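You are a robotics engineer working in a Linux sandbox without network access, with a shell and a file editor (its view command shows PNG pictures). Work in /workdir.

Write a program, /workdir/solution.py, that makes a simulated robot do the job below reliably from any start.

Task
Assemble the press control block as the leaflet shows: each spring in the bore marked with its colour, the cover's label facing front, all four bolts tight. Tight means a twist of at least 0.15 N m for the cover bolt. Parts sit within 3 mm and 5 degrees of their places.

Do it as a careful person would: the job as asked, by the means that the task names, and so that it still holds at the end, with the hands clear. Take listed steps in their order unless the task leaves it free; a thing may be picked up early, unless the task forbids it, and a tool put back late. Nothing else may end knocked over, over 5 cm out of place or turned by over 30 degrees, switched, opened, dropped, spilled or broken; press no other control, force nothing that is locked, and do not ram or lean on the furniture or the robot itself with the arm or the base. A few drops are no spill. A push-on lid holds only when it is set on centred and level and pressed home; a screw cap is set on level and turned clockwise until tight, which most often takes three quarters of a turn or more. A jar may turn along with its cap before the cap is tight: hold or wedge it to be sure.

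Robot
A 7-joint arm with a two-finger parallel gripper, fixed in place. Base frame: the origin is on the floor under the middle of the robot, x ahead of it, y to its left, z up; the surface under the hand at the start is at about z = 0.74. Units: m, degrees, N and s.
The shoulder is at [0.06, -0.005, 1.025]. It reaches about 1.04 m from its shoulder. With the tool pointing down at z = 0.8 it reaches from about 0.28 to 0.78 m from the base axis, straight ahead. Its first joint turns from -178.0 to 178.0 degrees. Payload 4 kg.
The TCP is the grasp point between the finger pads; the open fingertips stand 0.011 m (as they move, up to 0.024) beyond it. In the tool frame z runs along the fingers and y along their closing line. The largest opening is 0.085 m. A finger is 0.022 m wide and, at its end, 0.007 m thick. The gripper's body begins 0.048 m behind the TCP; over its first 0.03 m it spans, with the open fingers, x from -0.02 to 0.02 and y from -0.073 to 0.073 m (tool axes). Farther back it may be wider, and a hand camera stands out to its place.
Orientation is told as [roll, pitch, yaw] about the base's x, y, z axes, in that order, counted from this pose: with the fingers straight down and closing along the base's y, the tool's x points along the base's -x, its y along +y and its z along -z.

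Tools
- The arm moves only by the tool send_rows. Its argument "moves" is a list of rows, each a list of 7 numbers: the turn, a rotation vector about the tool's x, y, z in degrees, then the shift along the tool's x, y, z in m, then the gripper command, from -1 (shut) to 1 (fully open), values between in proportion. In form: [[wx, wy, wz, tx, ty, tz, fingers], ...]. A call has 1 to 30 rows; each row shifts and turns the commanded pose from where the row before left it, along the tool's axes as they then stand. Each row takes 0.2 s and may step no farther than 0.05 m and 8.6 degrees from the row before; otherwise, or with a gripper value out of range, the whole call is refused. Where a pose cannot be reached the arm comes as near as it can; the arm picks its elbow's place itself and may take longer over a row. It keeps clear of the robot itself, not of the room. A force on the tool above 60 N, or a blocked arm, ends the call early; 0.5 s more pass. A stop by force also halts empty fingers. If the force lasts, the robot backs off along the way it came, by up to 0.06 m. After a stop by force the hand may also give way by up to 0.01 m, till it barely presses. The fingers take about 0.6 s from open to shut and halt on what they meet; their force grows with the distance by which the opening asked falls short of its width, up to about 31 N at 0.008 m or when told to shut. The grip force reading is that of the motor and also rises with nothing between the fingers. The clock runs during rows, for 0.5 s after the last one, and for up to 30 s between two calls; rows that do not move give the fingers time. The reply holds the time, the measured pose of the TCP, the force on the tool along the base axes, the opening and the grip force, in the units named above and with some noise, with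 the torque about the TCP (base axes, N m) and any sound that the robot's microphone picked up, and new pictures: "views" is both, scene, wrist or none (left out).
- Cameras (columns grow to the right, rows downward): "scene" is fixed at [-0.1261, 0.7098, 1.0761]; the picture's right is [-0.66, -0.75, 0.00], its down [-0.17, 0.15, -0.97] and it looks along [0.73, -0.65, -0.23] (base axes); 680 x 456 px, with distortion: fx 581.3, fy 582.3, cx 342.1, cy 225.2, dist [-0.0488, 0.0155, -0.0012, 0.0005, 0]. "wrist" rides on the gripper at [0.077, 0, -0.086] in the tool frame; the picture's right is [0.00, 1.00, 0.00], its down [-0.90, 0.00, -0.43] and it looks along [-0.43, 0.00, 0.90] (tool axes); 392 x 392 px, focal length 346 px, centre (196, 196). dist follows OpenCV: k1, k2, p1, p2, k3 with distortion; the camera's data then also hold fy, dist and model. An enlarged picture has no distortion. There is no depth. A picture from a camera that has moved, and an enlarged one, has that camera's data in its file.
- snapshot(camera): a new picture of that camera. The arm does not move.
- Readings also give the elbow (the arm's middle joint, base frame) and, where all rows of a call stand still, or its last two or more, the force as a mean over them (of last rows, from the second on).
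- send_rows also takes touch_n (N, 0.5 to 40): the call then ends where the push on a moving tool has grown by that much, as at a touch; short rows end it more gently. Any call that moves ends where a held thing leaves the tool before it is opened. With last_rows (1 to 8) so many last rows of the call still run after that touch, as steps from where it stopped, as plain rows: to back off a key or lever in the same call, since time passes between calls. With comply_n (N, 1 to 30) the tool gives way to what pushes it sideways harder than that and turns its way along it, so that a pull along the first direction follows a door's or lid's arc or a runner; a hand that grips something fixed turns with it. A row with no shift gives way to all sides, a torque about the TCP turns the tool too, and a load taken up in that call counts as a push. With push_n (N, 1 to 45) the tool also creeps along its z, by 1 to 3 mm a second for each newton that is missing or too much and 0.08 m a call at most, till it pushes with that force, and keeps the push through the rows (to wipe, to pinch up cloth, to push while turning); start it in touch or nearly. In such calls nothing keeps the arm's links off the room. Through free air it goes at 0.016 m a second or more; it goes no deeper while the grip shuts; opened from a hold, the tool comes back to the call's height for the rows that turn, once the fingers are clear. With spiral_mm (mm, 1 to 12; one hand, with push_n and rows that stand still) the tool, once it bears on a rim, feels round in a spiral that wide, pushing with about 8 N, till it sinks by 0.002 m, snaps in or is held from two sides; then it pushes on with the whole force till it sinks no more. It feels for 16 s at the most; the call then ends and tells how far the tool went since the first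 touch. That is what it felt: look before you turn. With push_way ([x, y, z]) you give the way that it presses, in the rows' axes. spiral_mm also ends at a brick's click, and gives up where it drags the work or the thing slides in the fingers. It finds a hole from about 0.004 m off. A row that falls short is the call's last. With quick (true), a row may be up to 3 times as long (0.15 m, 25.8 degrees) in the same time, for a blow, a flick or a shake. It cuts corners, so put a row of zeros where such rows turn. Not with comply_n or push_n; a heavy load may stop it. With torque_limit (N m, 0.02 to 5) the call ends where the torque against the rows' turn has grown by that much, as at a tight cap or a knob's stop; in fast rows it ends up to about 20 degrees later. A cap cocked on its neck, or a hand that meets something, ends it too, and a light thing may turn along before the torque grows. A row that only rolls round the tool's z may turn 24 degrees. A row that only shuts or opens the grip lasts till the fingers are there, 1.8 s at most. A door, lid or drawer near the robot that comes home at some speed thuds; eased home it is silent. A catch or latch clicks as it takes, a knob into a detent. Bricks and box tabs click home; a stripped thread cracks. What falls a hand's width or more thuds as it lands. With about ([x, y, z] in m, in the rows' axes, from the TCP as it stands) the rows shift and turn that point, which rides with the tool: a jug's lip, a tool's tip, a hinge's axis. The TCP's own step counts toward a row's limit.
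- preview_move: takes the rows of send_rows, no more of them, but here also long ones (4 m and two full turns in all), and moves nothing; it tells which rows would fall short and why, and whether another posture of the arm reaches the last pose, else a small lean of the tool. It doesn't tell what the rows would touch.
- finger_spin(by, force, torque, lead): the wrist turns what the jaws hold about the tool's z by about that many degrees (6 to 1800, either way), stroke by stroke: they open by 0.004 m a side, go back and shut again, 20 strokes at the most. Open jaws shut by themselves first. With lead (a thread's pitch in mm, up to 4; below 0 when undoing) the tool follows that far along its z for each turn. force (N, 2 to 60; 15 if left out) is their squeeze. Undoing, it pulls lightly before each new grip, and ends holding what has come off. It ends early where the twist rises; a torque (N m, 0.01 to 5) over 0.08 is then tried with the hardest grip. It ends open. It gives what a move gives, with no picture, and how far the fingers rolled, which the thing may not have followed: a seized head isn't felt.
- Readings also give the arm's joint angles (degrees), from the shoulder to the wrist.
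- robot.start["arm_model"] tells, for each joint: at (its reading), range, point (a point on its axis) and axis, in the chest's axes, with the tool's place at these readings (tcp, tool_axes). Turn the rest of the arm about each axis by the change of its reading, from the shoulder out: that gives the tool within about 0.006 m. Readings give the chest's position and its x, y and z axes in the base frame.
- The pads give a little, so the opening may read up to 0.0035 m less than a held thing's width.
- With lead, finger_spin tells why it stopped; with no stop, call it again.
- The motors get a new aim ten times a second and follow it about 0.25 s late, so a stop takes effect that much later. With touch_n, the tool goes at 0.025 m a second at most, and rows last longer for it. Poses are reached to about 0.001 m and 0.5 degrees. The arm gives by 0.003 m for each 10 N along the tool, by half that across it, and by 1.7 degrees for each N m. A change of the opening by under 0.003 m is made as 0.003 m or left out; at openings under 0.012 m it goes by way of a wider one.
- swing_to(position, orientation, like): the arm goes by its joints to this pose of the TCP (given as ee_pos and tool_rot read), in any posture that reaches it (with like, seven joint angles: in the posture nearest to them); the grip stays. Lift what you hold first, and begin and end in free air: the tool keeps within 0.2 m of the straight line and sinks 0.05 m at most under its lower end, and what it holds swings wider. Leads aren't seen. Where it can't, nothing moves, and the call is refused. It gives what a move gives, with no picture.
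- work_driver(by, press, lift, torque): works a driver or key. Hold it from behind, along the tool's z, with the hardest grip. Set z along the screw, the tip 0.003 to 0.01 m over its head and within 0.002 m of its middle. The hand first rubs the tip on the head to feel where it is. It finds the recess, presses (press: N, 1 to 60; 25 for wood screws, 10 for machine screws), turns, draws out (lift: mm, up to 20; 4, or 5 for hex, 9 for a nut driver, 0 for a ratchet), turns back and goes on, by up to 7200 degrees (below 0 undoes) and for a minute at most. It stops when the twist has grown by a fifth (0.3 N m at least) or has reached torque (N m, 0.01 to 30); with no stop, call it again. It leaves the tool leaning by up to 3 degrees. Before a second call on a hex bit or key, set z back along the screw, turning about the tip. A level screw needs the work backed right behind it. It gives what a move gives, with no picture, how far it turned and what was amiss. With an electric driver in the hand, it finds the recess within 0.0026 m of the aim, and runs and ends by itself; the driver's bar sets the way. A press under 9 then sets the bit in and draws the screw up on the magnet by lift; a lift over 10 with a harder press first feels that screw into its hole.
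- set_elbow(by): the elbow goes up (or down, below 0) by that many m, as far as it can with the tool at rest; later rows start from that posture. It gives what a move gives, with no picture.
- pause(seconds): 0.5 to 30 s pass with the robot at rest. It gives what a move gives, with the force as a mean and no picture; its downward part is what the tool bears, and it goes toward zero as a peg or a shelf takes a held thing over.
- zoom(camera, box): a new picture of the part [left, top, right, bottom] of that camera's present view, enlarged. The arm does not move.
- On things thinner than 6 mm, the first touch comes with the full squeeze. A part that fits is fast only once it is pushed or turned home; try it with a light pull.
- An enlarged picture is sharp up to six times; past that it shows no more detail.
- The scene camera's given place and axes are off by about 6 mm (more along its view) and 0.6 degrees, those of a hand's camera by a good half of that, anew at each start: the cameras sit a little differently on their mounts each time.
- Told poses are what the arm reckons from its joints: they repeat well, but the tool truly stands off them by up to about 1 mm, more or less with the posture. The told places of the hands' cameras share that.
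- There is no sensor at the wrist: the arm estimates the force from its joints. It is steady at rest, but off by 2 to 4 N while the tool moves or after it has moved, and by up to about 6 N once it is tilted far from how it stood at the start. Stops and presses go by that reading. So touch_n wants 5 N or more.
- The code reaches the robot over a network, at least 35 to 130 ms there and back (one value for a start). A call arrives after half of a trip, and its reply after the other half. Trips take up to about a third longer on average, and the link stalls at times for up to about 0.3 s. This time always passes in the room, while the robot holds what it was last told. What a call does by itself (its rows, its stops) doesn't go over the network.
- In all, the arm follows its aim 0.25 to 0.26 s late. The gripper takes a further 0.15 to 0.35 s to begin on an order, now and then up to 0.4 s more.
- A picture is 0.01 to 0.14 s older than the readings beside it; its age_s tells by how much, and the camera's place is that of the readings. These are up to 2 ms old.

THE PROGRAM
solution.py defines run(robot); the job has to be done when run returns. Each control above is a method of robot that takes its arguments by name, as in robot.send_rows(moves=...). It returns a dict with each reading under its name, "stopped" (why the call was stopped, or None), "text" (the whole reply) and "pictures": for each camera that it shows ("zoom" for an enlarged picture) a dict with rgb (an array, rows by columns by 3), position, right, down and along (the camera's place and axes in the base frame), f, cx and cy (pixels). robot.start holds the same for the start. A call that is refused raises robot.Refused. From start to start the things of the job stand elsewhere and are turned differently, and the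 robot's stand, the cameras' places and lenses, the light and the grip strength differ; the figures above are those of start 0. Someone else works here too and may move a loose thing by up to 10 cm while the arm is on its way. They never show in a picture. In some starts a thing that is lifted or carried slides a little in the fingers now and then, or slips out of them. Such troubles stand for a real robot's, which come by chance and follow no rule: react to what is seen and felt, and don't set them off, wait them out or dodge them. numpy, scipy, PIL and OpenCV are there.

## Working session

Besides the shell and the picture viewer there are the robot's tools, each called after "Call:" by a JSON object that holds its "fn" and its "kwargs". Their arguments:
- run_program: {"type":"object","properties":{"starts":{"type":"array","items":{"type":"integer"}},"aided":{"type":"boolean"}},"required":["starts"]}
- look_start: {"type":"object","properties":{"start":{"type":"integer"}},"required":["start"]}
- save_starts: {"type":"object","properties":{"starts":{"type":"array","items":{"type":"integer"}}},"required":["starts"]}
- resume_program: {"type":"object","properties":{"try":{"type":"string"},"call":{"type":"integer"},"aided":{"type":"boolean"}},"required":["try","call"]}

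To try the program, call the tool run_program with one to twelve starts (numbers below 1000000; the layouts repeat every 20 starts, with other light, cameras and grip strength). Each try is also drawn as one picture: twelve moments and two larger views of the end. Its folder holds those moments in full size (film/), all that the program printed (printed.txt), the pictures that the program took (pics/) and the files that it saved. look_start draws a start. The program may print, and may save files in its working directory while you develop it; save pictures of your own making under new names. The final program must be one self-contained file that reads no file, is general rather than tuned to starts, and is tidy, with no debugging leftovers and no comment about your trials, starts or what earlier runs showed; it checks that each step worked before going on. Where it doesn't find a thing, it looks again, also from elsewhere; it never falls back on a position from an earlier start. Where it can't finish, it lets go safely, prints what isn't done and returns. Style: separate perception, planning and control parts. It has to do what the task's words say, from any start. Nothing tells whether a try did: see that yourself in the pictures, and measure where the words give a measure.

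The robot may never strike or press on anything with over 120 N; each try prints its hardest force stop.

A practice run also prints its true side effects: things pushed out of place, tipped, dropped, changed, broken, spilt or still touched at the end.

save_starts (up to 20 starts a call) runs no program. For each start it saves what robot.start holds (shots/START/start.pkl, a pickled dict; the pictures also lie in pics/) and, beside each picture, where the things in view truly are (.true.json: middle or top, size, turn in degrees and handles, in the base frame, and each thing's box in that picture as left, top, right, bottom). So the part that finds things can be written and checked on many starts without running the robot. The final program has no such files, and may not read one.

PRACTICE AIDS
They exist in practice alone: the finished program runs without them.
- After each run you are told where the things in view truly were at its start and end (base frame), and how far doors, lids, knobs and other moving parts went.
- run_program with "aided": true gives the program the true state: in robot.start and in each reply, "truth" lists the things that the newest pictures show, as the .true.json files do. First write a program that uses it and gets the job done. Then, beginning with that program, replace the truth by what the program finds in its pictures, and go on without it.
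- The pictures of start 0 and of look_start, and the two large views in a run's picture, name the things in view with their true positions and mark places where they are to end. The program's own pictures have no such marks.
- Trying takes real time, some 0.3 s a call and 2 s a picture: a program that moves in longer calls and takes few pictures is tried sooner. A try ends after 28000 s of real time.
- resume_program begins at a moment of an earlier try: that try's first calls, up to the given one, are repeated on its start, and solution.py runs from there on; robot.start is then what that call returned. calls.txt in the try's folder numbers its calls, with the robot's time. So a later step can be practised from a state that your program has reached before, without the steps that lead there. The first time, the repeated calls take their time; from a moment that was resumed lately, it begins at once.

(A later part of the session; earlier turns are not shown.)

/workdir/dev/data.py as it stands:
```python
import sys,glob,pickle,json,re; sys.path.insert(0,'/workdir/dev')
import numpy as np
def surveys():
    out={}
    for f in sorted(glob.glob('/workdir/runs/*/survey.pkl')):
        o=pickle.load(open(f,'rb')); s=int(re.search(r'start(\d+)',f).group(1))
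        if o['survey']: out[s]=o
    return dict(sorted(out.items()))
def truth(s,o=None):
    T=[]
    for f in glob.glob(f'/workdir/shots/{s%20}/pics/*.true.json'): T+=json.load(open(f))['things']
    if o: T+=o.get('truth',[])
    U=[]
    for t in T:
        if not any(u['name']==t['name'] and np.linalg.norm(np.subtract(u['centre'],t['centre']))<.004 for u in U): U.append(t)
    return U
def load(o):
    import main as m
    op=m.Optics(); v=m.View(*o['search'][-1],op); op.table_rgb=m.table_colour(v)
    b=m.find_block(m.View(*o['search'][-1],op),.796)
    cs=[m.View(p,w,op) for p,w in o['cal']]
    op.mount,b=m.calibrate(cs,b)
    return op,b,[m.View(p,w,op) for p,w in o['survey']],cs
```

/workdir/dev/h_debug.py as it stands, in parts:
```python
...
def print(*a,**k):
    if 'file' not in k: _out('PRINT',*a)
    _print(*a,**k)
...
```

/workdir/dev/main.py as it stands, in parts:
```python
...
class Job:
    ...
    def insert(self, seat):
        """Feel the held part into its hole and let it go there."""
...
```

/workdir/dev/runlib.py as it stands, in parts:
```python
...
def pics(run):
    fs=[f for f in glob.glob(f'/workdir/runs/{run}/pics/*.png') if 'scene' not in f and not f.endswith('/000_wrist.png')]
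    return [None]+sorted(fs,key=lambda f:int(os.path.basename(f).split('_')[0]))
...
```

```bash
cd /workdir; cat src/d_survey.py src/e_close.py
```

```text
# ---- The survey of the bench ----

@dataclass
class Bench:
    """What stands on the table, and what has been put into the block."""
    block: Block
    leaflet: Leaflet = None
    cover: Frame = None
    racks: list = field(default_factory=list)
    key: list = field(default_factory=list)
    parts: list = field(default_factory=list)
    free: list = field(default_factory=list)
    filled: list = field(default_factory=list)
    covered: bool = False
    blocked: list = field(default_factory=list)

    @property
    def cover_seat(self):
        return Frame(self.block.point(0, 0, COVER_SIZE[2]), self.block.yaw)

    def missing(self):
        """The kinds of which there are too few, on the table and in the block together."""
        kinds = [part.kind for part in self.all_parts()]
        return [kind for kind, count in PARTS_LIST.items() if kinds.count(kind) < count]

    def bodies(self):
        """The block and the cover."""
        cover = self.cover_seat if self.covered else self.cover
        return [self.block.solid] + ([cover_solid(cover)] if cover else [])

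    def all_parts(self):
        return self.parts + [Part(seat.kind, seat.top(self.block)) for seat in self.filled]

    def small_things(self):
        return self.key + [part.solid for part in self.all_parts()]

    def solids(self):
        return self.bodies() + self.racks + self.small_things() + [self.leaflet] * bool(self.leaflet)

    def footprints(self):
        """What covers the table widely: the block, the cover, the leaflet and all behind it."""
        return self.bodies() + ([self.leaflet.footprint] if self.leaflet else [])

    def levels(self, kind, place):
        """The heights on which a part may rest at that place."""
        table = self.block.table
        tops = [solid.frame.origin[2] for solid in self.bodies() + self.racks if solid.beside(place) < 0.01]
        in_rack = kind.raised and any(rack.beside(place) < -8 * MM for rack in self.racks)
        by_its_head = [top + kind.grip_depth - kind.length for top in tops if kind is BOLT]
        return [table, *tops, *[table + kind.raised] * bool(in_rack),
                *(level for level in by_its_head if level > table)]

    def lookalikes(self, kind, level):
        """The known things that could be taken for a part of this kind that rests at that level."""
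        if kind.look == "grey":
            return self.solids()
        beside = [body for body in self.bodies() if body.frame.origin[2] > level + MM]
        marks = [Prism(Frame(self.block.mark(colour), 0), radius=MARK_RADIUS)
                 for colour in COLOURS if colour == kind.look]
        parts = [part.solid for part in self.all_parts() if kind.look in (part.kind.look, "dark")]
        return beside + marks + parts + self.key + [self.leaflet] * bool(self.leaflet)


def disc(radius):
    """A round filter kernel with a radius in cells."""
    ticks = np.arange(-np.ceil(radius), np.ceil(radius) + 1)
    return np.clip(radius + 0.5 - np.hypot(*np.meshgrid(ticks, ticks)), 0, 1).astype(np.float32)


class Chart:
    """Lays views over one another on level planes. A thing is sharp only at its own height."""

    HALF, CELL = np.array([0.4, 0.64]), 1.5 * MM

    def __init__(self, views, block):
        self.views = views
        self.table = block.table
        self.corner = Frame(block.point(*-self.HALF, -BLOCK_SIZE[2]), block.yaw)
        self.size = tuple(int(cells) for cells in 2 * self.HALF / self.CELL)
        self.clear = [view.clear for view in views]
        self.bare = self.mean("table", 0, unseen=0.5)
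        self.clear = [view.clear * self.over_table(view) for view in views]

    def over_table(self, view):
        """One where the view looks at the table's top or at what stands on it."""
        bare = cv2.erode((self.bare > 0.9).astype(np.uint8), np.ones((7, 7), np.uint8))
        rim = max(cv2.findContours(bare, cv2.RETR_EXTERNAL, cv2.CHAIN_APPROX_SIMPLE)[0],
                  key=cv2.contourArea)
        beyond = np.ones_like(view.clear)
        view.blot(beyond, np.array([self.place(cell, 0) for cell in cv2.convexHull(rim)[:, 0]]))
        return 1 - beyond

    def place(self, cell, height):
        return self.corner.point(cell[0] * self.CELL, cell[1] * self.CELL, height)

    def lay(self, view, image, height):
        lens = np.array([[view.focal, 0, view.centre[0] - 0.5],
                         [0, view.focal, view.centre[1] - 0.5], [0, 0, 1]])
        plane = np.c_[turn_z(self.corner.yaw)[:, :2] * self.CELL,
                      self.place((0, 0), height) - view.place]
        return cv2.warpPerspective(image, lens @ view.axes.T @ plane, self.size,
                                   flags=cv2.INTER_LINEAR | cv2.WARP_INVERSE_MAP)

    def sums(self, look, height, hiding=()):
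        """The summed look at that height, and how many views see each cell past `hiding`."""
        total, count = 0, 0
        for view, clear in zip(self.views, self.clear):
            clear = clear.copy()
            for solid in hiding:
                view.blot(clear, solid.corners(self.table, 2 * MM))
            total += self.lay(view, view.shade(look) * clear, height)
            count += self.lay(view, clear, height)
        return total, count

    def mean(self, look, height, unseen=0.0):
        total, count = self.sums(look, height)
        return np.where(count > 0.5, total / np.maximum(count, 0.5), unseen).astype(np.float32)

    def erase(self, image, solid, margin):
        """Clear the solid's footprint from the chart."""
        cells = self.corner.local(solid.corners(self.table, margin))[:, :2] / self.CELL
        cv2.fillConvexPoly(image, cv2.convexHull(cells.round().astype(np.int32)), 0)

    def boxes(self, mask, height, narrowest):
        """The upright boxes around the mask's patches, each with its longer side along y."""
        kernel = (disc(narrowest / 2 / self.CELL) > 0.5).astype(np.uint8)
        mask = cv2.morphologyEx(mask.astype(np.uint8), cv2.MORPH_OPEN, kernel)
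        for rim in cv2.findContours(mask, cv2.RETR_EXTERNAL, cv2.CHAIN_APPROX_SIMPLE)[0]:
            middle, (across, along), angle = cv2.minAreaRect(rim)
            if across > along:
                across, along, angle = along, across, angle + 90
            yield Prism(Frame(self.place(middle, height), self.corner.yaw + angle),
                        ((across + 1) * self.CELL / 2, (along + 1) * self.CELL / 2))

    def spots(self, look, height, radius, hiding):
        """How much each cell looks like the middle of a round top of that radius."""
        total, count = self.sums(look, height, hiding)
        inner, outer = disc(radius / self.CELL), disc((radius + 5 * MM) / self.CELL)
        gap = disc((radius + 1.5 * MM) / self.CELL)
        ring = outer - np.pad(gap, (len(outer) - len(gap)) // 2)
        within, around = (cv2.filter2D(total, -1, kernel) / np.maximum(
            cv2.filter2D(count, -1, kernel), 0.9 * kernel.sum()) for kernel in (inner, ring))
        return (within - around) * (cv2.filter2D(count, -1, ring) > 0.8 * ring.sum())


def find_leaflet(chart):
    """The leaflet, from the straight foot of the large patch that hides the table."""
    cell = 4 * chart.CELL
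    hidden = cv2.resize(1 - chart.bare, None, fx=0.25, fy=0.25, interpolation=cv2.INTER_AREA)
    width, best = round(LEAFLET_WIDTH / cell), (0.55, None)
    pattern = np.zeros((width + 9 - width % 2, 27), np.float32)
    pattern[:, 11:13] = -1 / (2 * width)
    pattern[:, 13:] = -0.3 / (14 * 8)
    pattern[4:-4, 13:] = 1 / (14 * width)
    for angle in np.arange(-45, 45, 0.5):
        turn = cv2.getRotationMatrix2D((hidden.shape[1] / 2, hidden.shape[0] / 2), angle, 1)
        turned = cv2.warpAffine(hidden, turn, hidden.shape[::-1], borderValue=0.5)
        _, score, _, foot = cv2.minMaxLoc(cv2.filter2D(turned, -1, pattern))
        if score > best[0]:
            foot = cv2.invertAffineTransform(turn) @ (foot[0] - 0.5, foot[1], 1)
            best = score, Leaflet(Frame(chart.place(4 * foot + 1.5, 0), chart.corner.yaw + angle))
    return best[1]


def cover_outline():
    x, y = COVER_SIZE[:2] / 2
    corners = [(-x, -y, 0), (x, -y, 0), (x, y, 0), (-x, y, 0)]
    return joined([arc(COVER_HOLE_RADIUS, (*hole, 0), count=20) for hole in BOLT_HOLES]
                  + [line(corners[i - 1], corners[i], (30, 12)[i % 2]) for i in range(4)])


def label_evidence(views, cover):
    """Above zero if the label is on the frame's front, below zero if it is on its back."""
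    evidence = 0.0
    for view, side in product(views, (1, -1)):
        middle, flanks = (np.array([cover.point(-side * COVER_SIZE[0] / 2, y * MM, z * MM)
                                    for y in places for z in (-13, -16, -19)])
                          for places in (range(-30, 31, 4), (-72, -64, -56, 56, 64, 72)))
        facing = unit(view.place - middle.mean(axis=0)) @ turn_z(cover.yaw) @ (-side, 0, 0)
        red = view.relative[..., 0].copy()
        if (facing > 0.15 and view.sample(view.clear, np.vstack([middle, flanks])).mean() > 0.95
                and view.sample(view.shade("blue"), flanks).mean() > 0.4):
            paler = np.log(view.sample(red, middle).mean() / np.median(view.sample(red, flanks)))
            evidence += side * facing * np.clip(2.5 * (paler - 0.6), -1, 1)
    return evidence


def blue_rim(view, near):
    """Pixels on the rim of the blue patch at those places, where the view shows what is beside it."""
    blue = cv2.morphologyEx((view.shade("blue") > 0.3).astype(np.uint8), cv2.MORPH_OPEN, np.ones((5, 5)))
    rims = [rim[::4, 0] for rim in cv2.findContours(blue, cv2.RETR_EXTERNAL, cv2.CHAIN_APPROX_NONE)[0]
            if any(cv2.pointPolygonTest(rim, pixel, False) > 0 for pixel in view.project(near).tolist())]
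    pixels = np.vstack([np.empty((0, 2)), *rims])
    clear = cv2.erode(view.clear, np.ones((5, 5)), borderValue=0)
    return pixels[clear[tuple(pixels.astype(int).T[::-1])] > 0]


def beyond_hull(pixels, corners):
    """How far the pixels lie outside of the corners' convex hull; below zero inside."""
    hull = corners[cv2.convexHull(corners.astype(np.float32), returnPoints=False)[:, 0]]
    normals = unit(np.roll(hull, -1, axis=0) - hull)[:, ::-1] * (1, -1)
    return np.max(pixels @ normals.T - np.sum(hull * normals, axis=1), axis=1)


def fit_cover_body(chart, rough):
    """The frame, level or not, in which the cover has the blue patch's silhouette in all views."""
    spine = np.array([rough.point(0, y) for y in np.linspace(-0.06, 0.06, 5)])
    rims = [(view, rim) for view in chart.views if len(rim := blue_rim(view, spine))]
    box = np.array(list(product((-0.5, 0.5), repeat=3))) * COVER_SIZE
    spread = np.array([0.01, 0.01, 0.01, 5, 5, 10])

    def body(scaled):
        return Slant(scaled[:3] * spread[:3], *scaled[3:] * spread[3:])

    def misfit(scaled):
        corners = body(scaled).origin + box @ body(scaled).axes.T
        gaps = [beyond_hull(rim, view.project(corners)) + 0.5 for view, rim in rims]
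        return np.concatenate(gaps + [5 * np.maximum(chart.table - corners[:, 2], 0) / MM, scaled[4:]])

    guesses = [(*rough.origin[:2], chart.table + height, rough.yaw, pitch, roll) for height, pitch, roll in
               ((0.016, 0, 0), (0.045, 15, 0), (0.045, -15, 0), (0.03, 0, 30), (0.03, 0, -30), (0.09, 0, 0))]
    fit = min((least_squares(misfit, guess / spread, loss="cauchy", f_scale=1.5, max_nfev=40)
               for guess in guesses), key=lambda fit: fit.cost)
    trace("body", cost=fit.cost, at=body(fit.x).origin * 1000, angles=fit.x[3:] * spread[3:])
    return replace(body(fit.x), origin=body(fit.x).point(0, 0, COVER_SIZE[2] / 2))


def find_cover(chart, bench):
    """The cover's frame. If it lies flat on the table, its label is most likely on the front."""
    blue = chart.mean("blue", COVER_SIZE[2])
    if bench.leaflet:
        chart.erase(blue, bench.leaflet.footprint, 0.0)
    boxes = [box for box in chart.boxes(cv2.blur(blue, (3, 3)) > 0.5, COVER_SIZE[2], narrowest=0.018)
             if box.half[1] > 0.06]
    if not boxes:
        return None
    cover = fit_cover_body(chart, max(boxes, key=lambda box: box.half[0]).frame)
    flat = Frame(np.r_[cover.origin[:2], chart.table + COVER_SIZE[2]], cover.yaw)
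    if cover.origin[2] > flat.origin[2] + 8 * MM or abs(cover.pitch) > 3.5 or abs(cover.roll) > 13:
        return cover
    return replace(flat, yaw=wrap(flat.yaw + 180 * (label_evidence(chart.views, flat) < 0)))


def find_racks(chart, bench):
    height = RACK_SIZES[:, 2].mean()
    white = chart.mean("white", height)
    for solid in bench.footprints():
        chart.erase(white, solid, 8 * MM)
    white = cv2.morphologyEx(white, cv2.MORPH_CLOSE, np.ones((13, 13), np.uint8))
    racks = []
    for box in chart.boxes(white > 0.6, height, narrowest=0.027):
        if box.half[0] < 0.035 and box.half[1] > 0.1:
            size = min(RACK_SIZES, key=lambda size: abs(size[1] - 2 * box.half[1]))
            if abs(size[1] - 2 * box.half[1]) > 7 * MM:
                size = np.r_[2 * np.array(box.half), RACK_SIZES[:, 2].max()]
            racks.append(standing_box(box.frame, size, chart.table))
    return racks


def find_key(chart, bench):
    """The key's red handle and its stand."""
    red = chart.mean("red", HANDLE_HEIGHT)
    for solid in bench.footprints():
        chart.erase(red, solid, 4 * MM)
    return [solid for handle in chart.boxes(red > 0.7, HANDLE_HEIGHT + HANDLE_RADIUS, narrowest=0.008)
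            if handle.half[1] > 0.022 for solid in
            (replace(handle, radius=MM), standing_box(handle.frame, STAND_SIZE, chart.table))]


def find_parts(chart, bench):
    """The round parts that stand on the table or in a rack, the likeliest first."""
    tall = [solid for solid in (bench.block.solid, bench.leaflet) if solid]
    scores = {}
    for kind, height, weight in [(CAGE, 54, 1.15), (POPPET, 54, 1.0), (DOWEL, 30, 1.0),
                                 (ORIFICE, 24, 1.4), (BOLT, 58, 1.35),
                                 *((spring, 35, 1.3) for spring in SPRINGS.values())]:
        hiding = tall + bench.racks * (kind.look == "grey")
        scores[kind] = weight * chart.spots(kind.look, height * MM, kind.radius, hiding)
        for solid in bench.footprints() + bench.key + bench.racks * (not kind.raised):
            chart.erase(scores[kind], solid, 0.6 * kind.radius)
    parts = []
    while True:
        kind = max(scores, key=lambda kind: scores[kind].max())
        _, best, _, cell = cv2.minMaxLoc(scores[kind])
        if best < 0.45:
            return parts
        place = chart.place(cell, kind.length)
        racked = any(rack.beside(place) < -10 * MM for rack in bench.racks)
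        part = Part(kind, place + UP * kind.raised * racked)
        real = racked or kind is not BOLT
        for other in scores if real else [kind]:
            chart.erase(scores[other], part.solid, other.radius)
        if real:
            parts.append(part)


def find_free_spots(chart):
    """Places on the table with bare table all round, each with that patch's radius."""
    room = cv2.distanceTransform((chart.bare > 0.6).astype(np.uint8), cv2.DIST_L2, 5) * chart.CELL
    return [(chart.place((x, y), 0), room[y, x]) for x in range(0, chart.size[0], 16)
            for y in range(0, chart.size[1], 16) if room[y, x] > 0.035]


def survey_bench(chart, known):
    """The bench with everything that the chart shows around the block."""
    bench = replace(known, leaflet=find_leaflet(chart) or known.leaflet, cover=None)
    if not bench.covered:
        bench.cover = find_cover(chart, bench)
    racks = find_racks(chart, bench)
    bench.racks = racks if len(racks) >= len(known.racks) else known.racks
    bench.key = find_key(chart, bench) or known.key
    bench.parts = find_parts(chart, bench)
    bench.free = find_free_spots(chart)
    return bench


# ---- Close looks ----

SURE_FIT = 0.5


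def ring_outline(rings):
    return joined(arc(radius, (0, 0, z), count=36) for radius, z in rings)


def shows_look(view, kind, top):
    """Whether an end of a part at that place has the kind's look."""
    return view.sample(view.shade(kind.look), top + arc(0.75 * kind.radius).points).mean() > 0.3


def locate_part(view, part, reach):
    """The part's top, if the part stands within `reach` of where it was last seen."""
    kind = part.kind
    top, share = locate(view, ring_outline(kind.rings), part.top, reach)
    painted = kind.look not in COLOURS or shows_look(view, kind, top)
    trace("locate", kind.name, share=share, moved=(top - part.top) / MM, painted=painted)
    return top if share > SURE_FIT and painted else None


def proudness(view, kind, top):
    """How far over that place a part in its hole has its top; None if none is seen there."""
    if kind in SPRINGS.values():
        coil, above = (view.sample(view.shade(kind.look), top + arc(4.6 * MM).points + UP * z).mean()
                       for z in (-2 * MM, 0.025))
        trace("seated", kind.name, coil=coil, above=above)
        return 0.0 if coil > 0.35 and above < 0.2 else None
    outline, ray = ring_outline(kind.rings), view.place - top
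    step, beside = 1.5 * view.pixel_size(top), unit(np.cross(UP, ray))
    shifts = np.array([beside * aside + UP * z for aside in np.arange(-1.5 * MM, 1.6 * MM, step)
                       for z in np.arange(-5 * MM, 0.016, 1.5 * step)])
    rough = shifts[np.argmax(shift_scores(view, outline.placed(top), shifts))]
    shift, share = fit_outline([view], lambda shift: outline.placed(top + shift),
                               rough, (0.3 * MM, 0.3 * MM, 2 * MM))
    height = shift[2] - ray[2] * (shift[:2] @ ray[:2]) / (ray[:2] @ ray[:2])    # on the hole's axis
    trace("seated", kind.name, share=share, height=height / MM, slope=ray[2] / np.hypot(*ray[:2]))
    return height if share > SURE_FIT else None


def locate_cover(view, cover, reach):
    """The cover's frame, if it lies level within `reach` of the given one."""
    outline = cover_outline()
    outline = outline.only(view.sample(
        view.clear, outline.placed(cover.origin, turn_z(cover.yaw)).points) > 0.9)
    if len(outline.points) < 40:
        return None
    shifts = level_shifts(reach, 1.5 * view.pixel_size(cover.origin))
    yaws = cover.yaw + np.arange(-2.5, 2.6, 0.5)
    scores = [shift_scores(view, outline.placed(cover.origin, turn_z(yaw)), shifts) for yaw in yaws]
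    yaw, shift = np.unravel_index(np.argmax(scores), np.shape(scores))
    values, share = fit_outline([view], lambda v: outline.placed(v[:3], turn_z(v[3])),
                                (*cover.origin + shifts[shift], yaws[yaw]), (MM, MM, 2 * MM, 1))
    trace("cover", share=share, moved=(values[:3] - cover.origin) / MM, yaw=values[3] - cover.yaw)
    return Frame(values[:3], values[3]) if share > SURE_FIT else None


def block_under_cover(view, block):
    """The block, from the cover that lies on it; None if unseen."""
    level = block.origin[2] + COVER_SIZE[2]
    mask = (cv2.blur(view.shade("blue") * view.clear, (3, 3)) > 0.6).astype(np.uint8)
    for rim in cv2.findContours(mask, cv2.RETR_EXTERNAL, cv2.CHAIN_APPROX_SIMPLE)[0]:
        points = view.on_level(rim[:, 0], level)[:, :2].astype(np.float32)
        middle, (across, along), angle = cv2.minAreaRect(points)
        if across > along:
            across, along, angle = along, across, angle + 90
        if np.all(np.abs(np.array([across, along]) - COVER_SIZE[:2]) < 0.02):
            yaw = block.yaw + wrap(2 * (angle - block.yaw)) / 2
            cover = locate_cover(view, Frame(np.r_[middle, level], yaw), 0.012)
            if cover and abs(cover.origin[2] - level) < 0.012:
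                return replace(block, origin=np.r_[cover.origin[:2], block.origin[2]], yaw=cover.yaw)
    return None


def locate_hole(view, near, radius):
    """The mouth of a hole of that radius near that place, if it is seen."""
    mouth, share = locate(view, arc(radius), near, 3 * MM)
    trace("hole", share=share, moved=(mouth - near) / MM)
    return mouth if share > SURE_FIT else None


def play_of_seat(view, seat, block):
    """How far off its bore's axis the poppet stands that is to take a spring; zero for other seats."""
    mouth = block.point(*seat.hole, seat.kind.mouth)
    if seat.kind in SPRINGS.values():
        seen, share = locate(view, ring_outline(POPPET.rings), mouth, 1.5 * MM)
        trace("mouth", share=share, moved=(seen - mouth) / MM)
        if share > SURE_FIT:
            return seen - mouth
    return np.zeros(3)


def measure_grip(view, pose, grip, outline):
    """How the thing with that outline now sits in the hand; None if it isn't seen there.

    It can only slide in the plane of the pads and tilt about their closing line.
    """
    top, axes = grip.top(pose), turn_z(pose.heading)
    outline = outline.only(view.sample(view.clear, outline.placed(top, axes).points) > 0.9)

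    def placed(values):
        return outline.placed(top + axes @ values[:3], axes @ turn_y(pose.lean - grip.lean + values[3]))

    shifts = np.array(list(product(np.arange(-3, 3.1, 0.5), (-0.4, 0, 0.4), np.arange(-10, 2, 0.5)))) * MM
    tilts = np.arange(-8, 8.1, 0.5)
    scores = [shift_scores(view, placed((0, 0, 0, tilt)), shifts @ axes.T) for tilt in tilts]
    tilt, shift = np.unravel_index(np.argmax(scores), np.shape(scores))
    values, share = fit_outline([view], placed, (*shifts[shift], tilts[tilt]), (0.5 * MM, MM, MM, 1))
    trace("grip", share=share, shift=values[:3] / MM, tilt=values[3])
    if share < SURE_FIT:
        return None
    lean = grip.lean - values[3]
    return Grip(lean, turn_y(lean - pose.lean) @ ((top - pose.place) @ axes + values[:3]))
```

```bash
cd /workdir; cat src/h_arm.py dev/h_pivot.py; cat src/f_reach.py
```

```text
# ======================================================================================
# Control
# ======================================================================================

class Trouble(Exception):
    """A step went wrong in a way that another attempt may mend."""


class Dropped(Trouble):
    """The held thing has left the fingers."""


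class Arm:
    """Moves the tool along poses, works the gripper and takes pictures."""

    LONGEST_STEP, WIDEST_TURN, WIDEST_ROLL, MOST_ROWS = 0.047, 7.5, 23.5, 30
    FINEST_PIXEL, ELBOW_DRIFT = 0.18 * MM, 0.12

    def __init__(self, robot):
        self.robot = robot
        self.optics = Optics()
        self.bias = np.zeros(3)
        self.note(robot.start)
        self.fingers = self.finger_command(self.opening)

    def call(self, control, **arguments):
        try:
            return getattr(self.robot, control)(**arguments)
        except self.robot.Refused as refusal:
            raise Trouble(f"{control} was refused: {refusal}") from None

    def note(self, reply):
        self.reply = reply
        self.opening = reply["grip_width"]
        self.place = reply["ee_pos"] + self.bias
        self.axes = Rotation.from_euler("xyz", reply["tool_rot"], degrees=True).as_matrix() @ TOOL_DOWN

    @property
    def pose(self):
        """The measured pose; its heading tells how far the wrist is wound."""
        heading = bearing(self.axes[:, 1]) - 90
        along = self.axes[:, 2] @ turn_z(heading)
        wound = natural_heading(self.place) + self.reply["joint angles"][6]
        return Pose(self.place, wound + wrap(heading - wound),
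                    float(np.degrees(np.arctan2(-along[0], -along[2]))))

    @staticmethod
    def finger_command(opening):
        return float(np.clip(2 * opening / FULL_OPENING - 1, -1, 1))

    def still_rows(self, count):
        return [[0, 0, 0, 0, 0, 0, self.fingers]] * count

    def rows_along(self, poses, step):
        """Rows from the measured pose through the poses, so that no error builds up."""
        rows, start, place, axes = [], self.pose, self.place, self.axes
        for goal in poses:
            turn = np.hypot(goal.heading - start.heading, goal.lean - start.lean)
            count = int(max(np.linalg.norm(goal.place - start.place) / step,
                            turn / self.WIDEST_TURN)) + 1
            for share in np.arange(1, count + 1) / count:
                pose = start.toward(goal, share)
                turn = Rotation.from_matrix(axes.T @ pose.axes).as_rotvec(degrees=True)
                rows.append([*turn.tolist(), *((pose.place - place) @ axes).tolist(), self.fingers])
                place, axes = pose.place, pose.axes
            start = goal
        return rows

    def send(self, rows, **options):
        """Run the rows; tells whether a touch that was asked for ended them."""
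        for first in range(0, len(rows), self.MOST_ROWS):
            self.note(self.call("send_rows", moves=rows[first:first + self.MOST_ROWS], **options))
            stop = self.reply["stopped"]
            if stop and "left the tool" in stop:
                raise Dropped("it slipped out of the fingers")
            if stop and ("as was asked" in stop or "torque" in stop):
                return True
            if stop:
                raise Trouble(stop)
        return False

    def move(self, *poses, step=LONGEST_STEP, rest=0, **options):
        return self.send(self.rows_along(poses, step) + self.still_rows(rest), **options)

    def roll(self, by, **options):
        """Turn the tool clockwise about its own axis."""
        count = int(abs(by) / self.WIDEST_ROLL) + 1
        return self.send([[0, 0, by / count, 0, 0, 0, self.fingers]] * count, **options)

    def error_to(self, pose):
        """How far the fingertips are from where the pose has them."""
        turn = Rotation.from_matrix(self.axes.T @ pose.axes).magnitude()
        return max(np.linalg.norm(self.place - pose.place), 0.05 * turn)

    def settle(self, pose, tolerance=0.35 * MM):
        """Correct what the last move left over."""
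        for _ in range(3):
            if self.error_to(pose) < tolerance:
                return
            self.move(pose, rest=1)
        if self.error_to(pose) > tolerance + 1.5 * MM:
            trace("short", goal=pose.place, h=pose.heading, l=pose.lean, at=self.place, q=self.reply["joint angles"])
            raise Trouble("the arm falls short of its pose")

    def open_to(self, opening):
        self.fingers = self.finger_command(opening)
        self.send(self.still_rows(1))

    def grasp(self, width, play):
        """Shut the fingers; tells whether they hold something of that width, or up to `play` less."""
        self.open_to(0)
        if self.opening > width + 1.5 * MM:
            self.send(self.still_rows(3))
        return -play - 2.5 * MM < self.opening - width < 2.5 * MM

    def raise_elbow(self):
        """Bring the elbow back up if it has drifted to the side."""
        _, normal = wrist_of(self.pose)
        if abs((self.reply["elbow"] - SHOULDER) @ normal) > self.ELBOW_DRIFT:
            q = self.reply["joint angles"]
            self.note(self.call("set_elbow", by=0.3))
            trace("elbow", q=q, to=self.reply["joint angles"])

    @property
    def twisted(self):
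        """Whether the shoulder or the wrist has swung round from the usual posture."""
        swing, pitch, _, _, twist, bend, _ = self.reply["joint angles"]
        return pitch < 0 or bend < 0 or abs(twist) > 120 or abs(swing - bearing(wrist_of(self.pose)[0])) > 90

    def untwist(self):
        """In free air: go back to the usual posture."""
        if self.twisted:
            trace("swing", q=self.reply["joint angles"])
            pose = self.pose
            roll = float(np.clip(pose.heading - natural_heading(pose.place), -170, 170))
            self.note(self.call("swing_to", position=list(self.reply["ee_pos"]),
                                orientation=list(self.reply["tool_rot"]),
                                like=[bearing(wrist_of(pose)[0]), 25, 0, 85, 0, 70, roll]))
            trace("swung", q=self.reply["joint angles"])

    def view_of(self, picture):
        """The picture as a view. Its camera's place also shows how far the arm's readings are off."""
        view = View(picture, self.opening, self.optics)
        self.bias = self.bias + 0.25 * np.clip(view.tool_place - self.place, -MM, MM)
        self.note(self.reply)
        return view

    def look(self):
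        return self.view_of(self.call("snapshot", camera="wrist")["pictures"]["wrist"])

    def look_closely(self, points, margin):
        """An enlarged picture that holds the points and `margin` around them."""
        mount = self.optics.mount
        seen = ((np.atleast_2d(points) - self.place) @ self.axes - CAMERA_PLACE) @ CAMERA_AXES
        seen = (seen - mount[:3]) @ Rotation.from_rotvec(mount[3:]).as_matrix()
        camera = self.robot.start["pictures"]["wrist"]
        pixels = (camera["cx"], camera["cy"]) + camera["f"] * seen[:, :2] / seen[:, 2:]
        size = len(camera["rgb"])
        scale = camera["f"] / seen[:, 2].min()
        half = np.ptp(pixels, axis=0).max() / 2 + scale * margin + 0.02 * camera["f"]
        half = float(np.clip(half, min(scale * self.FINEST_PIXEL, 1) * size / 2, size / 2))
        x, y = np.clip((pixels.min(axis=0) + pixels.max(axis=0)) / 2, half, size - half).tolist()
        reply = self.call("zoom", camera="wrist", box=[x - half, y - half, x + half, y + half])
        return self.view_of(reply["pictures"]["zoom"])


def _run(robot):
    j=Job(robot); j.explore(); j.read_label(); b=j.bench; c=b.cover; a=j.arm
    def st(tag):
        a.look(); t=[t for t in _S['truth'] if 'control cover' in t['name']]
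        _print(tag,'tcp',np.round(a.place,3),'F',a.reply['ft_force'],[(x['centre'],x['tilt']) for x in t])
    grip=top_grip(COVER_SIZE[0],0.026,0)
    opts=[unwound(grip.pose(c.point(0,e*0.072),c.yaw+90*e)) for e in (1,-1)]
    pose=min(opts,key=roll_of); e=1 if pose is opts[0] else -1
    way=c.axes[:,1]*-e
    a.fingers=a.finger_command(.07); j.travel(pose.moved(UP*.04)); j.take(Grasp(pose,COVER_SIZE[0],cover_spheres(c)))
    _print('force',a.reply['gripper_force'],'roll',roll_of(pose))
    R=0.164; hinge=pose.place+way*R
    for lo,hi in ((0,30),(30,60),(60,85)):
        a.move(*[replace(pose,place=hinge-way*R*np.cos(t)+UP*R*np.sin(t)) for t in np.radians(np.arange(lo,hi+1,5))],rest=2); st('arc %d'%hi)
    a.move(a.pose.moved(UP*.04),rest=3); st('lifted')
    a.send(a.still_rows(15)); st('later')
    a.move(a.pose.moved(-UP*.08),touch_n=10); st('touch')
    p=a.pose; hinge=p.place+way*0.016-UP*R
    for lo,hi in ((95,120),(120,150),(150,178)):
        a.move(*[replace(p,place=hinge-way*R*np.cos(t)+UP*(R*np.sin(t)+0.016*(t-np.pi/2)/(np.pi/2))) for t in np.radians(np.arange(lo,hi+1,4))],rest=2); st('arc %d'%hi)
    j.let_go(); a.move(a.pose.moved(UP*.15),rest=2); st('end')
# ======================================================================================
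# Planning
# ======================================================================================

SHOULDER = np.array([0.06, 0.0, 1.025])
UPPER_ARM, FOREARM, WRIST_TO_TCP = 0.4208, 0.3143, 0.3095
LONGEST_STRETCH = 0.715
STEEPEST_UPPER_ARM = 80.0   # nearer to upright, the shoulder may swing round to its stop
WRIST_BEND_RANGE = 14.0, 110.0
FOREARM_TWIST_LIMIT, WRIST_ROLL_LIMIT = 92.0, 140.0
NADIR_LEAN = 25.4


def natural_heading(place):
    """The heading with the wrist in the middle of its roll and the camera on the far side."""
    return bearing(place - SHOULDER) + 180.0


def unwound(pose):
    """The same pose with its heading counted from the middle of the wrist's roll."""
    natural = natural_heading(pose.place)
    return replace(pose, heading=natural + wrap(pose.heading - natural))


def wrist_of(pose):
    """Where the wrist is from the shoulder, and the level normal of the plane through both."""
    wrist = pose.place - WRIST_TO_TCP * pose.axes[:, 2] - SHOULDER
    return wrist, unit(np.array([-wrist[1], wrist[0], 0.0]))


def reachable(pose, slack=0.0):
    """Whether the arm, with its elbow up, takes the pose with some of its range to spare."""
    wrist, normal = wrist_of(pose)
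    stretch, radius = np.linalg.norm(wrist), np.hypot(*wrist[:2])
    if not (0.3 < stretch < LONGEST_STRETCH + slack and radius > 0.14):
        return False
    rise = np.arcsin(wrist[2] / stretch) + np.arccos(
        (UPPER_ARM ** 2 + stretch ** 2 - FOREARM ** 2) / (2 * UPPER_ARM * stretch))
    forearm = unit(wrist - UPPER_ARM * np.r_[np.cos(rise) * wrist[:2] / radius, np.sin(rise)])
    ahead, aside, under = np.array([forearm, normal, np.cross(normal, forearm)]) @ pose.axes[:, 2]
    rise, bend, twist = np.degrees([rise, np.arccos(np.clip(ahead, -1, 1)), np.arctan2(aside, under)])
    return (rise < STEEPEST_UPPER_ARM and WRIST_BEND_RANGE[0] < bend < WRIST_BEND_RANGE[1]
            and abs(twist) < FOREARM_TWIST_LIMIT)


def viewpoint(target, distance, heading, lean):
    """The pose from which the camera looks straight at the target from that distance."""
    axes = Pose(target, heading, lean).axes
    return Pose(target - axes @ (CAMERA_PLACE + distance * CAMERA_ALONG), heading, lean)


def overview(target, height):
    """The most upright view of the target, from that height over it, that the arm reaches."""
    for lean in NADIR_LEAN + np.array(sorted(range(-39, 50, 3), key=abs)):
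        distance = height / np.cos(np.radians(lean - NADIR_LEAN))
        pose = viewpoint(target, distance, natural_heading(target), lean)
        if reachable(pose):
            return pose
    return None


def search_poses():
    """High views over the whole bench, from its middle outward."""
    targets = [SHOULDER * (1, 1, 0) + turn_z(angle + stagger) @ (radius, 0, NOMINAL_TABLE)
               for radius, stagger in ((0.43, 0), (0.55, -15), (0.32, -15), (0.68, 0))
               for angle in (10, 40, -20, -50, 70)]
    return [pose for pose in (overview(target, 0.52) for target in targets) if pose]


def calibration_poses(block):
    """Views of the block's marks from all sides."""
    target = block.point(MARK_X, 0)
    poses = [viewpoint(target, distance, natural_heading(target) + twist, lean)
             for twist, lean, distance in ((0, 22, 0.27), (-45, 15, 0.3), (-90, 35, 0.22),
                                           (-90, 0, 0.22), (0, 0, 0.24), (45, 15, 0.3),
                                           (90, 0, 0.22), (90, 35, 0.22))]
    return [pose for pose in poses if reachable(pose)]


def survey_poses(block):
    """Overlapping views of the table all round the block."""
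    lanes = np.linspace(0.43, -0.43, 6)
    spots = [(-0.13, y) for y in lanes] + [(0.11, y) for y in lanes[::-1]]
    poses = [overview(block.point(x, y, -BLOCK_SIZE[2]), 0.43) for x, y in spots]
    return [pose for pose in poses if pose]
```

```bash
cd /workdir; cat dev/runlib.py; cat dev/check_cover.py; grep -n "^def \|^class \|    def " src/b_view.py; sed -n '/^def share_on_edges/,/^def locate/p' src/b_view.py; ls runs | grep ^039; grep -n "label\|cover\|INJECT" runs/039_start83/trace.txt | head -30
```

```text
from data import *; import cv2, os
def pics(run):
    fs=[f for f in glob.glob(f'/workdir/runs/{run}/pics/*.png') if 'scene' not in f and not f.endswith('/000_wrist.png')]
    return [None]+sorted(fs,key=lambda f:int(os.path.basename(f).split('_')[0]))
def pic(f):
    p=json.load(open(f.replace('.png','.json'))); p['rgb']=cv2.imread(f)[...,::-1].copy(); return p
from resurvey import *; import time
M.trace=lambda *a,**k: a[0]=='body' and print('  cost %.0f z %.1f pitch %.1f roll %.1f'%(k['cost'],k['at'][2],*k['angles'][1:]),end=' ')
for f in sorted(glob.glob('/workdir/runs/%s/states.pkl'%sys.argv[1])):
    run=f.split('/')[-2]
    try: V,b,st=rebuild(run)
    except Exception: continue
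    ch=M.Chart(V,b); B=M.Bench(b); B.leaflet=M.find_leaflet(ch); t=time.time(); c=M.find_cover(ch,B)
    T=[t for t in truth(int(run.split('start')[1])) if 'control cover' in t['name']]
    print(run,len(V),type(c).__name__,'%.1fs'%(time.time()-t),*([np.round((c.origin-T[0]['centre'])[:2]*1000,1),round(M.wrap(c.yaw-90-T[0]['yaw']),1)] if T and c else []))
11:class Optics:
17:def table_colour(view):
24:class View:
27:    def __init__(self, picture, opening, optics):
41:    def set_mount(self, mount):
45:    def project(self, points):
49:    def on_level(self, pixels, z):
55:    def pixel_size(self, point):
58:    def pick(self, image, pixels):
67:    def sample(self, image, points):
70:    def blot(self, mask, corners):
76:    def clear(self):
84:    def gradients(self):
88:    def edge_strength(self, pixels, normals):
96:    def relative(self):
101:    def hue(self):
104:    def paint(self, colour):
111:    def shade(self, look):
134:class Outline:
139:    def __add__(self, other):
143:    def placed(self, origin, axes=np.eye(3)):
146:    def only(self, keep):
149:    def seen_in(self, view):
156:def arc(radius, centre=(0, 0, 0), middle=0.0, span=360.0, count=40):
164:def line(start, end, count):
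169:def joined(outlines):
174:def edge_score(strength):
178:def shift_scores(view, outline, shifts):
186:def level_shifts(reach, step):
192:def nearest_edges(view, outline, reach):
208:def share_on_edges(view, outline):
213:def fit_outline(views, outline_of, guess, spread):
224:        def misfit(scaled):
235:def locate(view, outline, near, reach):
def share_on_edges(view, outline):
    _, _, offset, weight = nearest_edges(view, outline, 2.5)
    return np.mean((np.abs(offset) < 1.3) & (weight > 0.5))


def fit_outline(views, outline_of, guess, spread):
    """Adjust the parameters of `outline_of` to the edges in the views.

    `spread` tells how far each parameter may be off. Returns the parameters and the share of
    the outline that lies on edges.
    """
    guess, spread = np.asarray(guess, float), np.asarray(spread, float)
    values = guess
    for reach in (4.0, 2.5, 1.5):
        found = [nearest_edges(view, outline_of(values), reach) for view in views]

        def misfit(scaled):
            points = outline_of(guess + scaled * spread).points
            gaps = [weight * (np.sum((view.project(points) - pixels) * normals, axis=1) - offset)
                    for view, (pixels, normals, offset, weight) in zip(views, found)]
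            return np.concatenate(gaps + [0.5 * scaled])

        fit = least_squares(misfit, (values - guess) / spread, loss="cauchy", f_scale=0.25 * reach)
        values = guess + fit.x * spread
    return values, float(np.mean([share_on_edges(view, outline_of(values)) for view in views]))


def locate(view, outline, near, reach):
039_start80
039_start81
039_start83
039_start84
039_start86
039_start87
039_start88
039_start91
039_start93
039_start99
115:407 p57 STEP cover
116:412 p58 cover share=1.0 moved=[0.32, 0.16, -0.34] yaw=0.47 
117:412 p58 label evidence=0.33 
118:415 p59 cover share=0.95 moved=[-0.08, -0.22, -0.14] yaw=-0.0 
120:428 p59 INJECT [ 0.53  -0.026  0.876] beside 9
121:428 p59 PRINT cover: let go on purpose
125:469 p73 cover share=0.99 moved=[-1.99, 0.18, -0.21] yaw=0.24 
126:469 p73 label evidence=0.36 
127:473 p74 cover share=0.96 moved=[-0.25, -0.19, -0.38] yaw=0.01 
129:492 p75 HAND cover top=[612.57, 49.81, 863.66] heading=270.11 TRUE d=[0.8, -0.6, 0.3] tilt=180 yaw=90.0
132:496 p75 cover on short=27.52 force=[0.4, -1.2, -5.9] 
133:502 p75 cover on short=27.72 force=[0.4, -0.9, -4.9] 
134:506 p75 cover on short=27.42 force=[0.7, -0.7, -5.9] 
135:512 p75 cover on short=27.62 force=[0.8, 1.0, -4.9] 
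136:517 p75 cover on short=27.52 force=[0.9, -0.5, -5.7] 
137:523 p75 cover on short=27.62 force=[0.1, -2.3, -6.0] 
138:528 p75 cover on short=27.52 force=[-0.1, -1.4, -5.6] 
139:535 p75 cover on short=27.52 force=[0.8, -3.3, -6.1] 
140:536 p75 PRINT cover: it does not go on
145:593 p89 cover share=0.99 moved=[-1.93, -0.21, -0.29] yaw=0.34 
146:593 p89 label evidence=0.36 
147:596 p90 cover share=0.96 moved=[-0.23, 0.1, -0.23] yaw=0.11 
149:615 p91 HAND cover top=[612.2, 50.51, 864.23] heading=270.23 TRUE d=[0.5, -0.2, -0.2] tilt=179 yaw=90.0
152:618 p91 cover on short=27.15 force=[0.7, -2.6, -5.0] 
153:622 p91 cover on short=27.15 force=[0.2, -3.3, -5.7] 
154:628 p91 cover on short=27.15 force=[-0.4, 0.1, -6.1] 
155:634 p91 cover on short=27.15 force=[0.7, -1.5, -6.0] 
156:641 p91 cover on short=27.15 force=[-0.6, -1.6, -5.5] 
157:647 p91 cover on short=27.15 force=[-1.3, -0.4, -5.8] 
158:653 p91 cover on short=27.25 force=[1.8, -1.7, -5.8] 
```

```bash
cd /workdir; cat > dev/check_pockets.py <<'E'
"""For every label view in the runs: how much of the pockets' rims lies on edges, by radius."""
from runlib import *; import re,sys,pickle
import main as M, numpy as np
from exam import *
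E
sed -n 1,40p dev/exam.py; cat dev/resurvey.py; cat dev/h_debug.py
```

```text
from data import *
import cv2, main as m
KINDS={k.name:k for k in m.PARTS_LIST}
NAME={'cage':'valve cage','poppet':'hollow poppet','dowel':'dowel pin','orifice':'brass orifice','bolt':'cover bolt','cover':'control cover',**{f'{c} spring':f'{c} poppet spring' for c in m.COLOURS}}
def bench_of(d):
    P=lambda s:m.Prism(m.Frame(s[0],s[1]),s[2],s[3])
    return m.Bench(m.Block(*d['block']),d['leaflet'] and m.Leaflet(m.Frame(*d['leaflet'])),d['cover'] and m.Frame(*d['cover']),[P(s) for s in d['racks']],[P(s) for s in d['key']],[m.Part(KINDS[n],t,a) for n,t,a in d['parts']],d['free'],[m.Seat(KINDS[n],h,'') for n,h in d['filled']],d['covered'])
def exams(pat='*'):
    for f in sorted(glob.glob(f'/workdir/runs/{pat}/exam.pkl')):
        for i,e in enumerate(pickle.load(open(f,'rb'))):
            op=m.Optics(*e['optics']); e['id']=f.split('/')[-2]+':%d'%i
            e['V']=[m.View(p,w,op) for p,w in e['views']]; e['B']=bench_of(e['bench']); e['K']=KINDS.get(e['kind'])
            T=[t for t in e['truth'] if NAME[e['kind']] in t['name']]
            e['T']=min(T,key=lambda t:np.linalg.norm(t['centre']-e['near'])) if T else None
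            if e['T'] and np.linalg.norm(e['T']['centre']-e['near'])>.06: e['T']=None
            yield e
def sheet(ims,n=6,size=260,out='/workdir/dev/t.png'):
    ims=[cv2.resize(a,(size,size),interpolation=cv2.INTER_AREA) for a in ims]
    while len(ims)%n: ims.append(ims[0]*0)
    cv2.imwrite(out,np.vstack([np.hstack(ims[i:i+n]) for i in range(0,len(ims),n)])[...,::-1])
from runlib import *; from exam import *
import main as M
def rebuild(run):
    P=pics(run); st=pickle.load(open(f'/workdir/runs/{run}/states.pkl','rb'))
    st=[s for s in st if s['name']!='survey'][0]
    n=int(re.search(r'p(\d+) stock',open(f'/workdir/runs/{run}/trace.txt').read()).group(1))
    o=M.Optics(*st['optics']); b=M.Block(*st['bench']['block'])
    V=[M.View(pic(f),.085,o) for f in P[1:n+1]]
    V=[v for v in V if abs(v.place[2]-1.17)<.025]
    return V,b,st
if __name__=='__main__':
    V,b,st=rebuild(sys.argv[1]); print(len(V))
    ch=M.Chart(V,b); B=M.survey_bench(ch,M.Bench(b)); print(B.cover)
    blue=ch.mean('blue',.032); tot,cnt=ch.sums('blue',.032)
    for box in ch.boxes(cv2.blur(blue,(3,3))>.7,.032,.018): print(np.round(box.frame.origin,3),np.round(np.array(box.half)*2000))
    rgb=np.dstack([blue,ch.bare*.6,np.clip(cnt/6,0,1)])
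    cv2.imwrite('t.png',np.hstack([cv2.resize((rgb*255).astype(np.uint8),(490,784)),np.vstack([np.hstack([V[i].rgb,V[i+1].rgb]) for i in (2,4)])[...,::-1].astype(np.uint8)]))
import time as _time, traceback as _tb
_S={'truth':[],'t':0,'n':0,'t0':_time.time()}
_NAME={'cage':'valve cage','poppet':'hollow poppet','dowel':'dowel pin','orifice':'brass orifice','bolt':'cover bolt','tight bolt':'cover bolt','cover':'control cover','key':'key',**{f'{c} spring':f'{c} poppet spring' for c in COLOURS}}
_log=open('trace.txt','w'); _q=open('joints.txt','w')
def _out(*a):
    print('%.0f p%d'%(_S['t'],_S['n']),*a,file=_log,flush=True)
def trace(*words,**values):
    extra=''
    if words[0] in('HAND','SEAT') and _S['truth']:
        T=[t for t in _S['truth'] if _NAME[words[1]] in t['name']]
        if T:
            top=values['top']/1000; t=min(T,key=lambda t:np.linalg.norm(t['centre']-top))
            L=next((k.length for k in (CAGE,POPPET,DOWEL,ORIFICE,BOLT,*SPRINGS.values()) if words[1].endswith(k.name)),.062 if words[1]=='key' else .032)
            d=(np.array(t['centre'])+UP*L/2-top)@turn_z(values.get('heading',0))*1000
            extra='TRUE d=%s tilt=%s yaw=%s'%(np.round(d,1).tolist(),t.get('tilt'),t.get('yaw'))
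    if words[0]=='EXAM' and _S['truth']:
        T=[t for t in _S['truth'] if _NAME[words[1]] in t['name']]
        if T:
            t=min(T,key=lambda t:np.linalg.norm(t['centre']-values.get('mid',values['near'])/1000))
            extra='TRUE %s tilt=%s yaw=%s'%(t['centre'],t.get('tilt'),t.get('yaw'))
    _out(*words,*['%s=%s'%(k,np.round(np.array(v,float),2).tolist()) for k,v in values.items()],extra)
class _Spy:
    def __init__(s,r):
        s.r=r; s.start=dict(r.start); s.Refused=r.Refused
        if 'wrist' not in s.start.get('pictures',{}): s.start['pictures']=r.snapshot(camera='wrist')['pictures']
    def __getattr__(s,name):
        f=getattr(s.r,name)
        def call(**k):
            r=f(**k)
            if r.get('pictures'): _S['n']+=1; _S['truth']=r.get('truth') or []
            _S['t']=r.get('time',_S['t'])
            if 'joint angles' in r: _q.write('%.1f %s %s %s\n'%(_S['t'],name,r['ee_pos'],r['joint angles'])); _q.flush()
            if r.get('stopped') and ('as was asked' not in r['stopped'] or 'torque_limit' in k): _out('STOP',name,r['stopped'],r.get('ee_pos'),r.get('grip_width'))
            for key in r:
                if 'sound' in key or 'heard' in key: _out('SOUND',key,r[key])
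            return r
        return call
import pickle as _pk
_identify=identify; _ex=[]
def _pic(v): return dict(rgb=v.rgb.astype(np.uint8),f=v.focal,cx=v.centre[0],cy=v.centre[1],position=v.told_place,right=v.told_axes[:,0],down=v.told_axes[:,1],along=v.told_axes[:,2])
def _plain(b):
    P=lambda s:(s.frame.origin,s.frame.yaw,s.half,s.radius)
    return dict(block=(b.block.origin,b.block.yaw,b.block.bore_y),leaflet=b.leaflet and (b.leaflet.frame.origin,b.leaflet.frame.yaw),cover=b.cover and (b.cover.origin,b.cover.yaw),racks=[P(s) for s in b.racks],key=[P(s) for s in b.key],parts=[(p.kind.name,p.top,p.axis) for p in b.parts],filled=[(s.kind.name,s.hole) for s in b.filled],covered=b.covered,free=b.free)
def identify(views,bench,kind,near):
    _ex.append(dict(views=[(_pic(v),v.opening) for v in views],optics=(_S['arm'].optics.mount,_S['arm'].optics.table_rgb),bench=_plain(bench),kind=kind.name,near=near,truth=_S['truth'],t=_S['t']))
    _pk.dump(_ex,open('exam.pkl','wb'))
    return _identify(views,bench,kind,near)
_init=Arm.__init__
def _init2(self,robot): _init(self,robot); _S['arm']=self
Arm.__init__=_init2
_attempt=Job.attempt; _states=[]
def _attempt2(self,name,*a):
    if self.bench:
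        _states.append(dict(name=name,t=_S['t'],optics=(self.arm.optics.mount,self.arm.optics.table_rgb),bench=_plain(self.bench),bias=self.arm.bias))
        _pk.dump(_states,open('states.pkl','wb'))
    _out('STEP',name)
    return _attempt(self,name,*a)
Job.attempt=_attempt2
_run=run
_print=print
def print(*a,**k):
    if 'file' not in k: _out('PRINT',*a)
    _print(*a,**k)
def run(robot):
    try: _run(_Spy(robot))
    except Exception: _print(_tb.format_exc()[-900:]); _out(_tb.format_exc())
    _print('sim %.0f real %.0f pics %d'%(_S['t'],_time.time()-_S['t0'],_S['n']))
```

```bash
cd /workdir; python3 - <<'E'
import sys; sys.path.insert(0,'dev')
from runlib import *
import numpy as np
ims=[cv2.imread(pics('039_start83')[n]) for n in (58,59,73,74)]
print([i.shape for i in ims])
cv2.imwrite('dev/t.png',np.hstack(ims))
E
```

```text
[(392, 392, 3), (392, 392, 3), (392, 392, 3), (392, 392, 3)]
```

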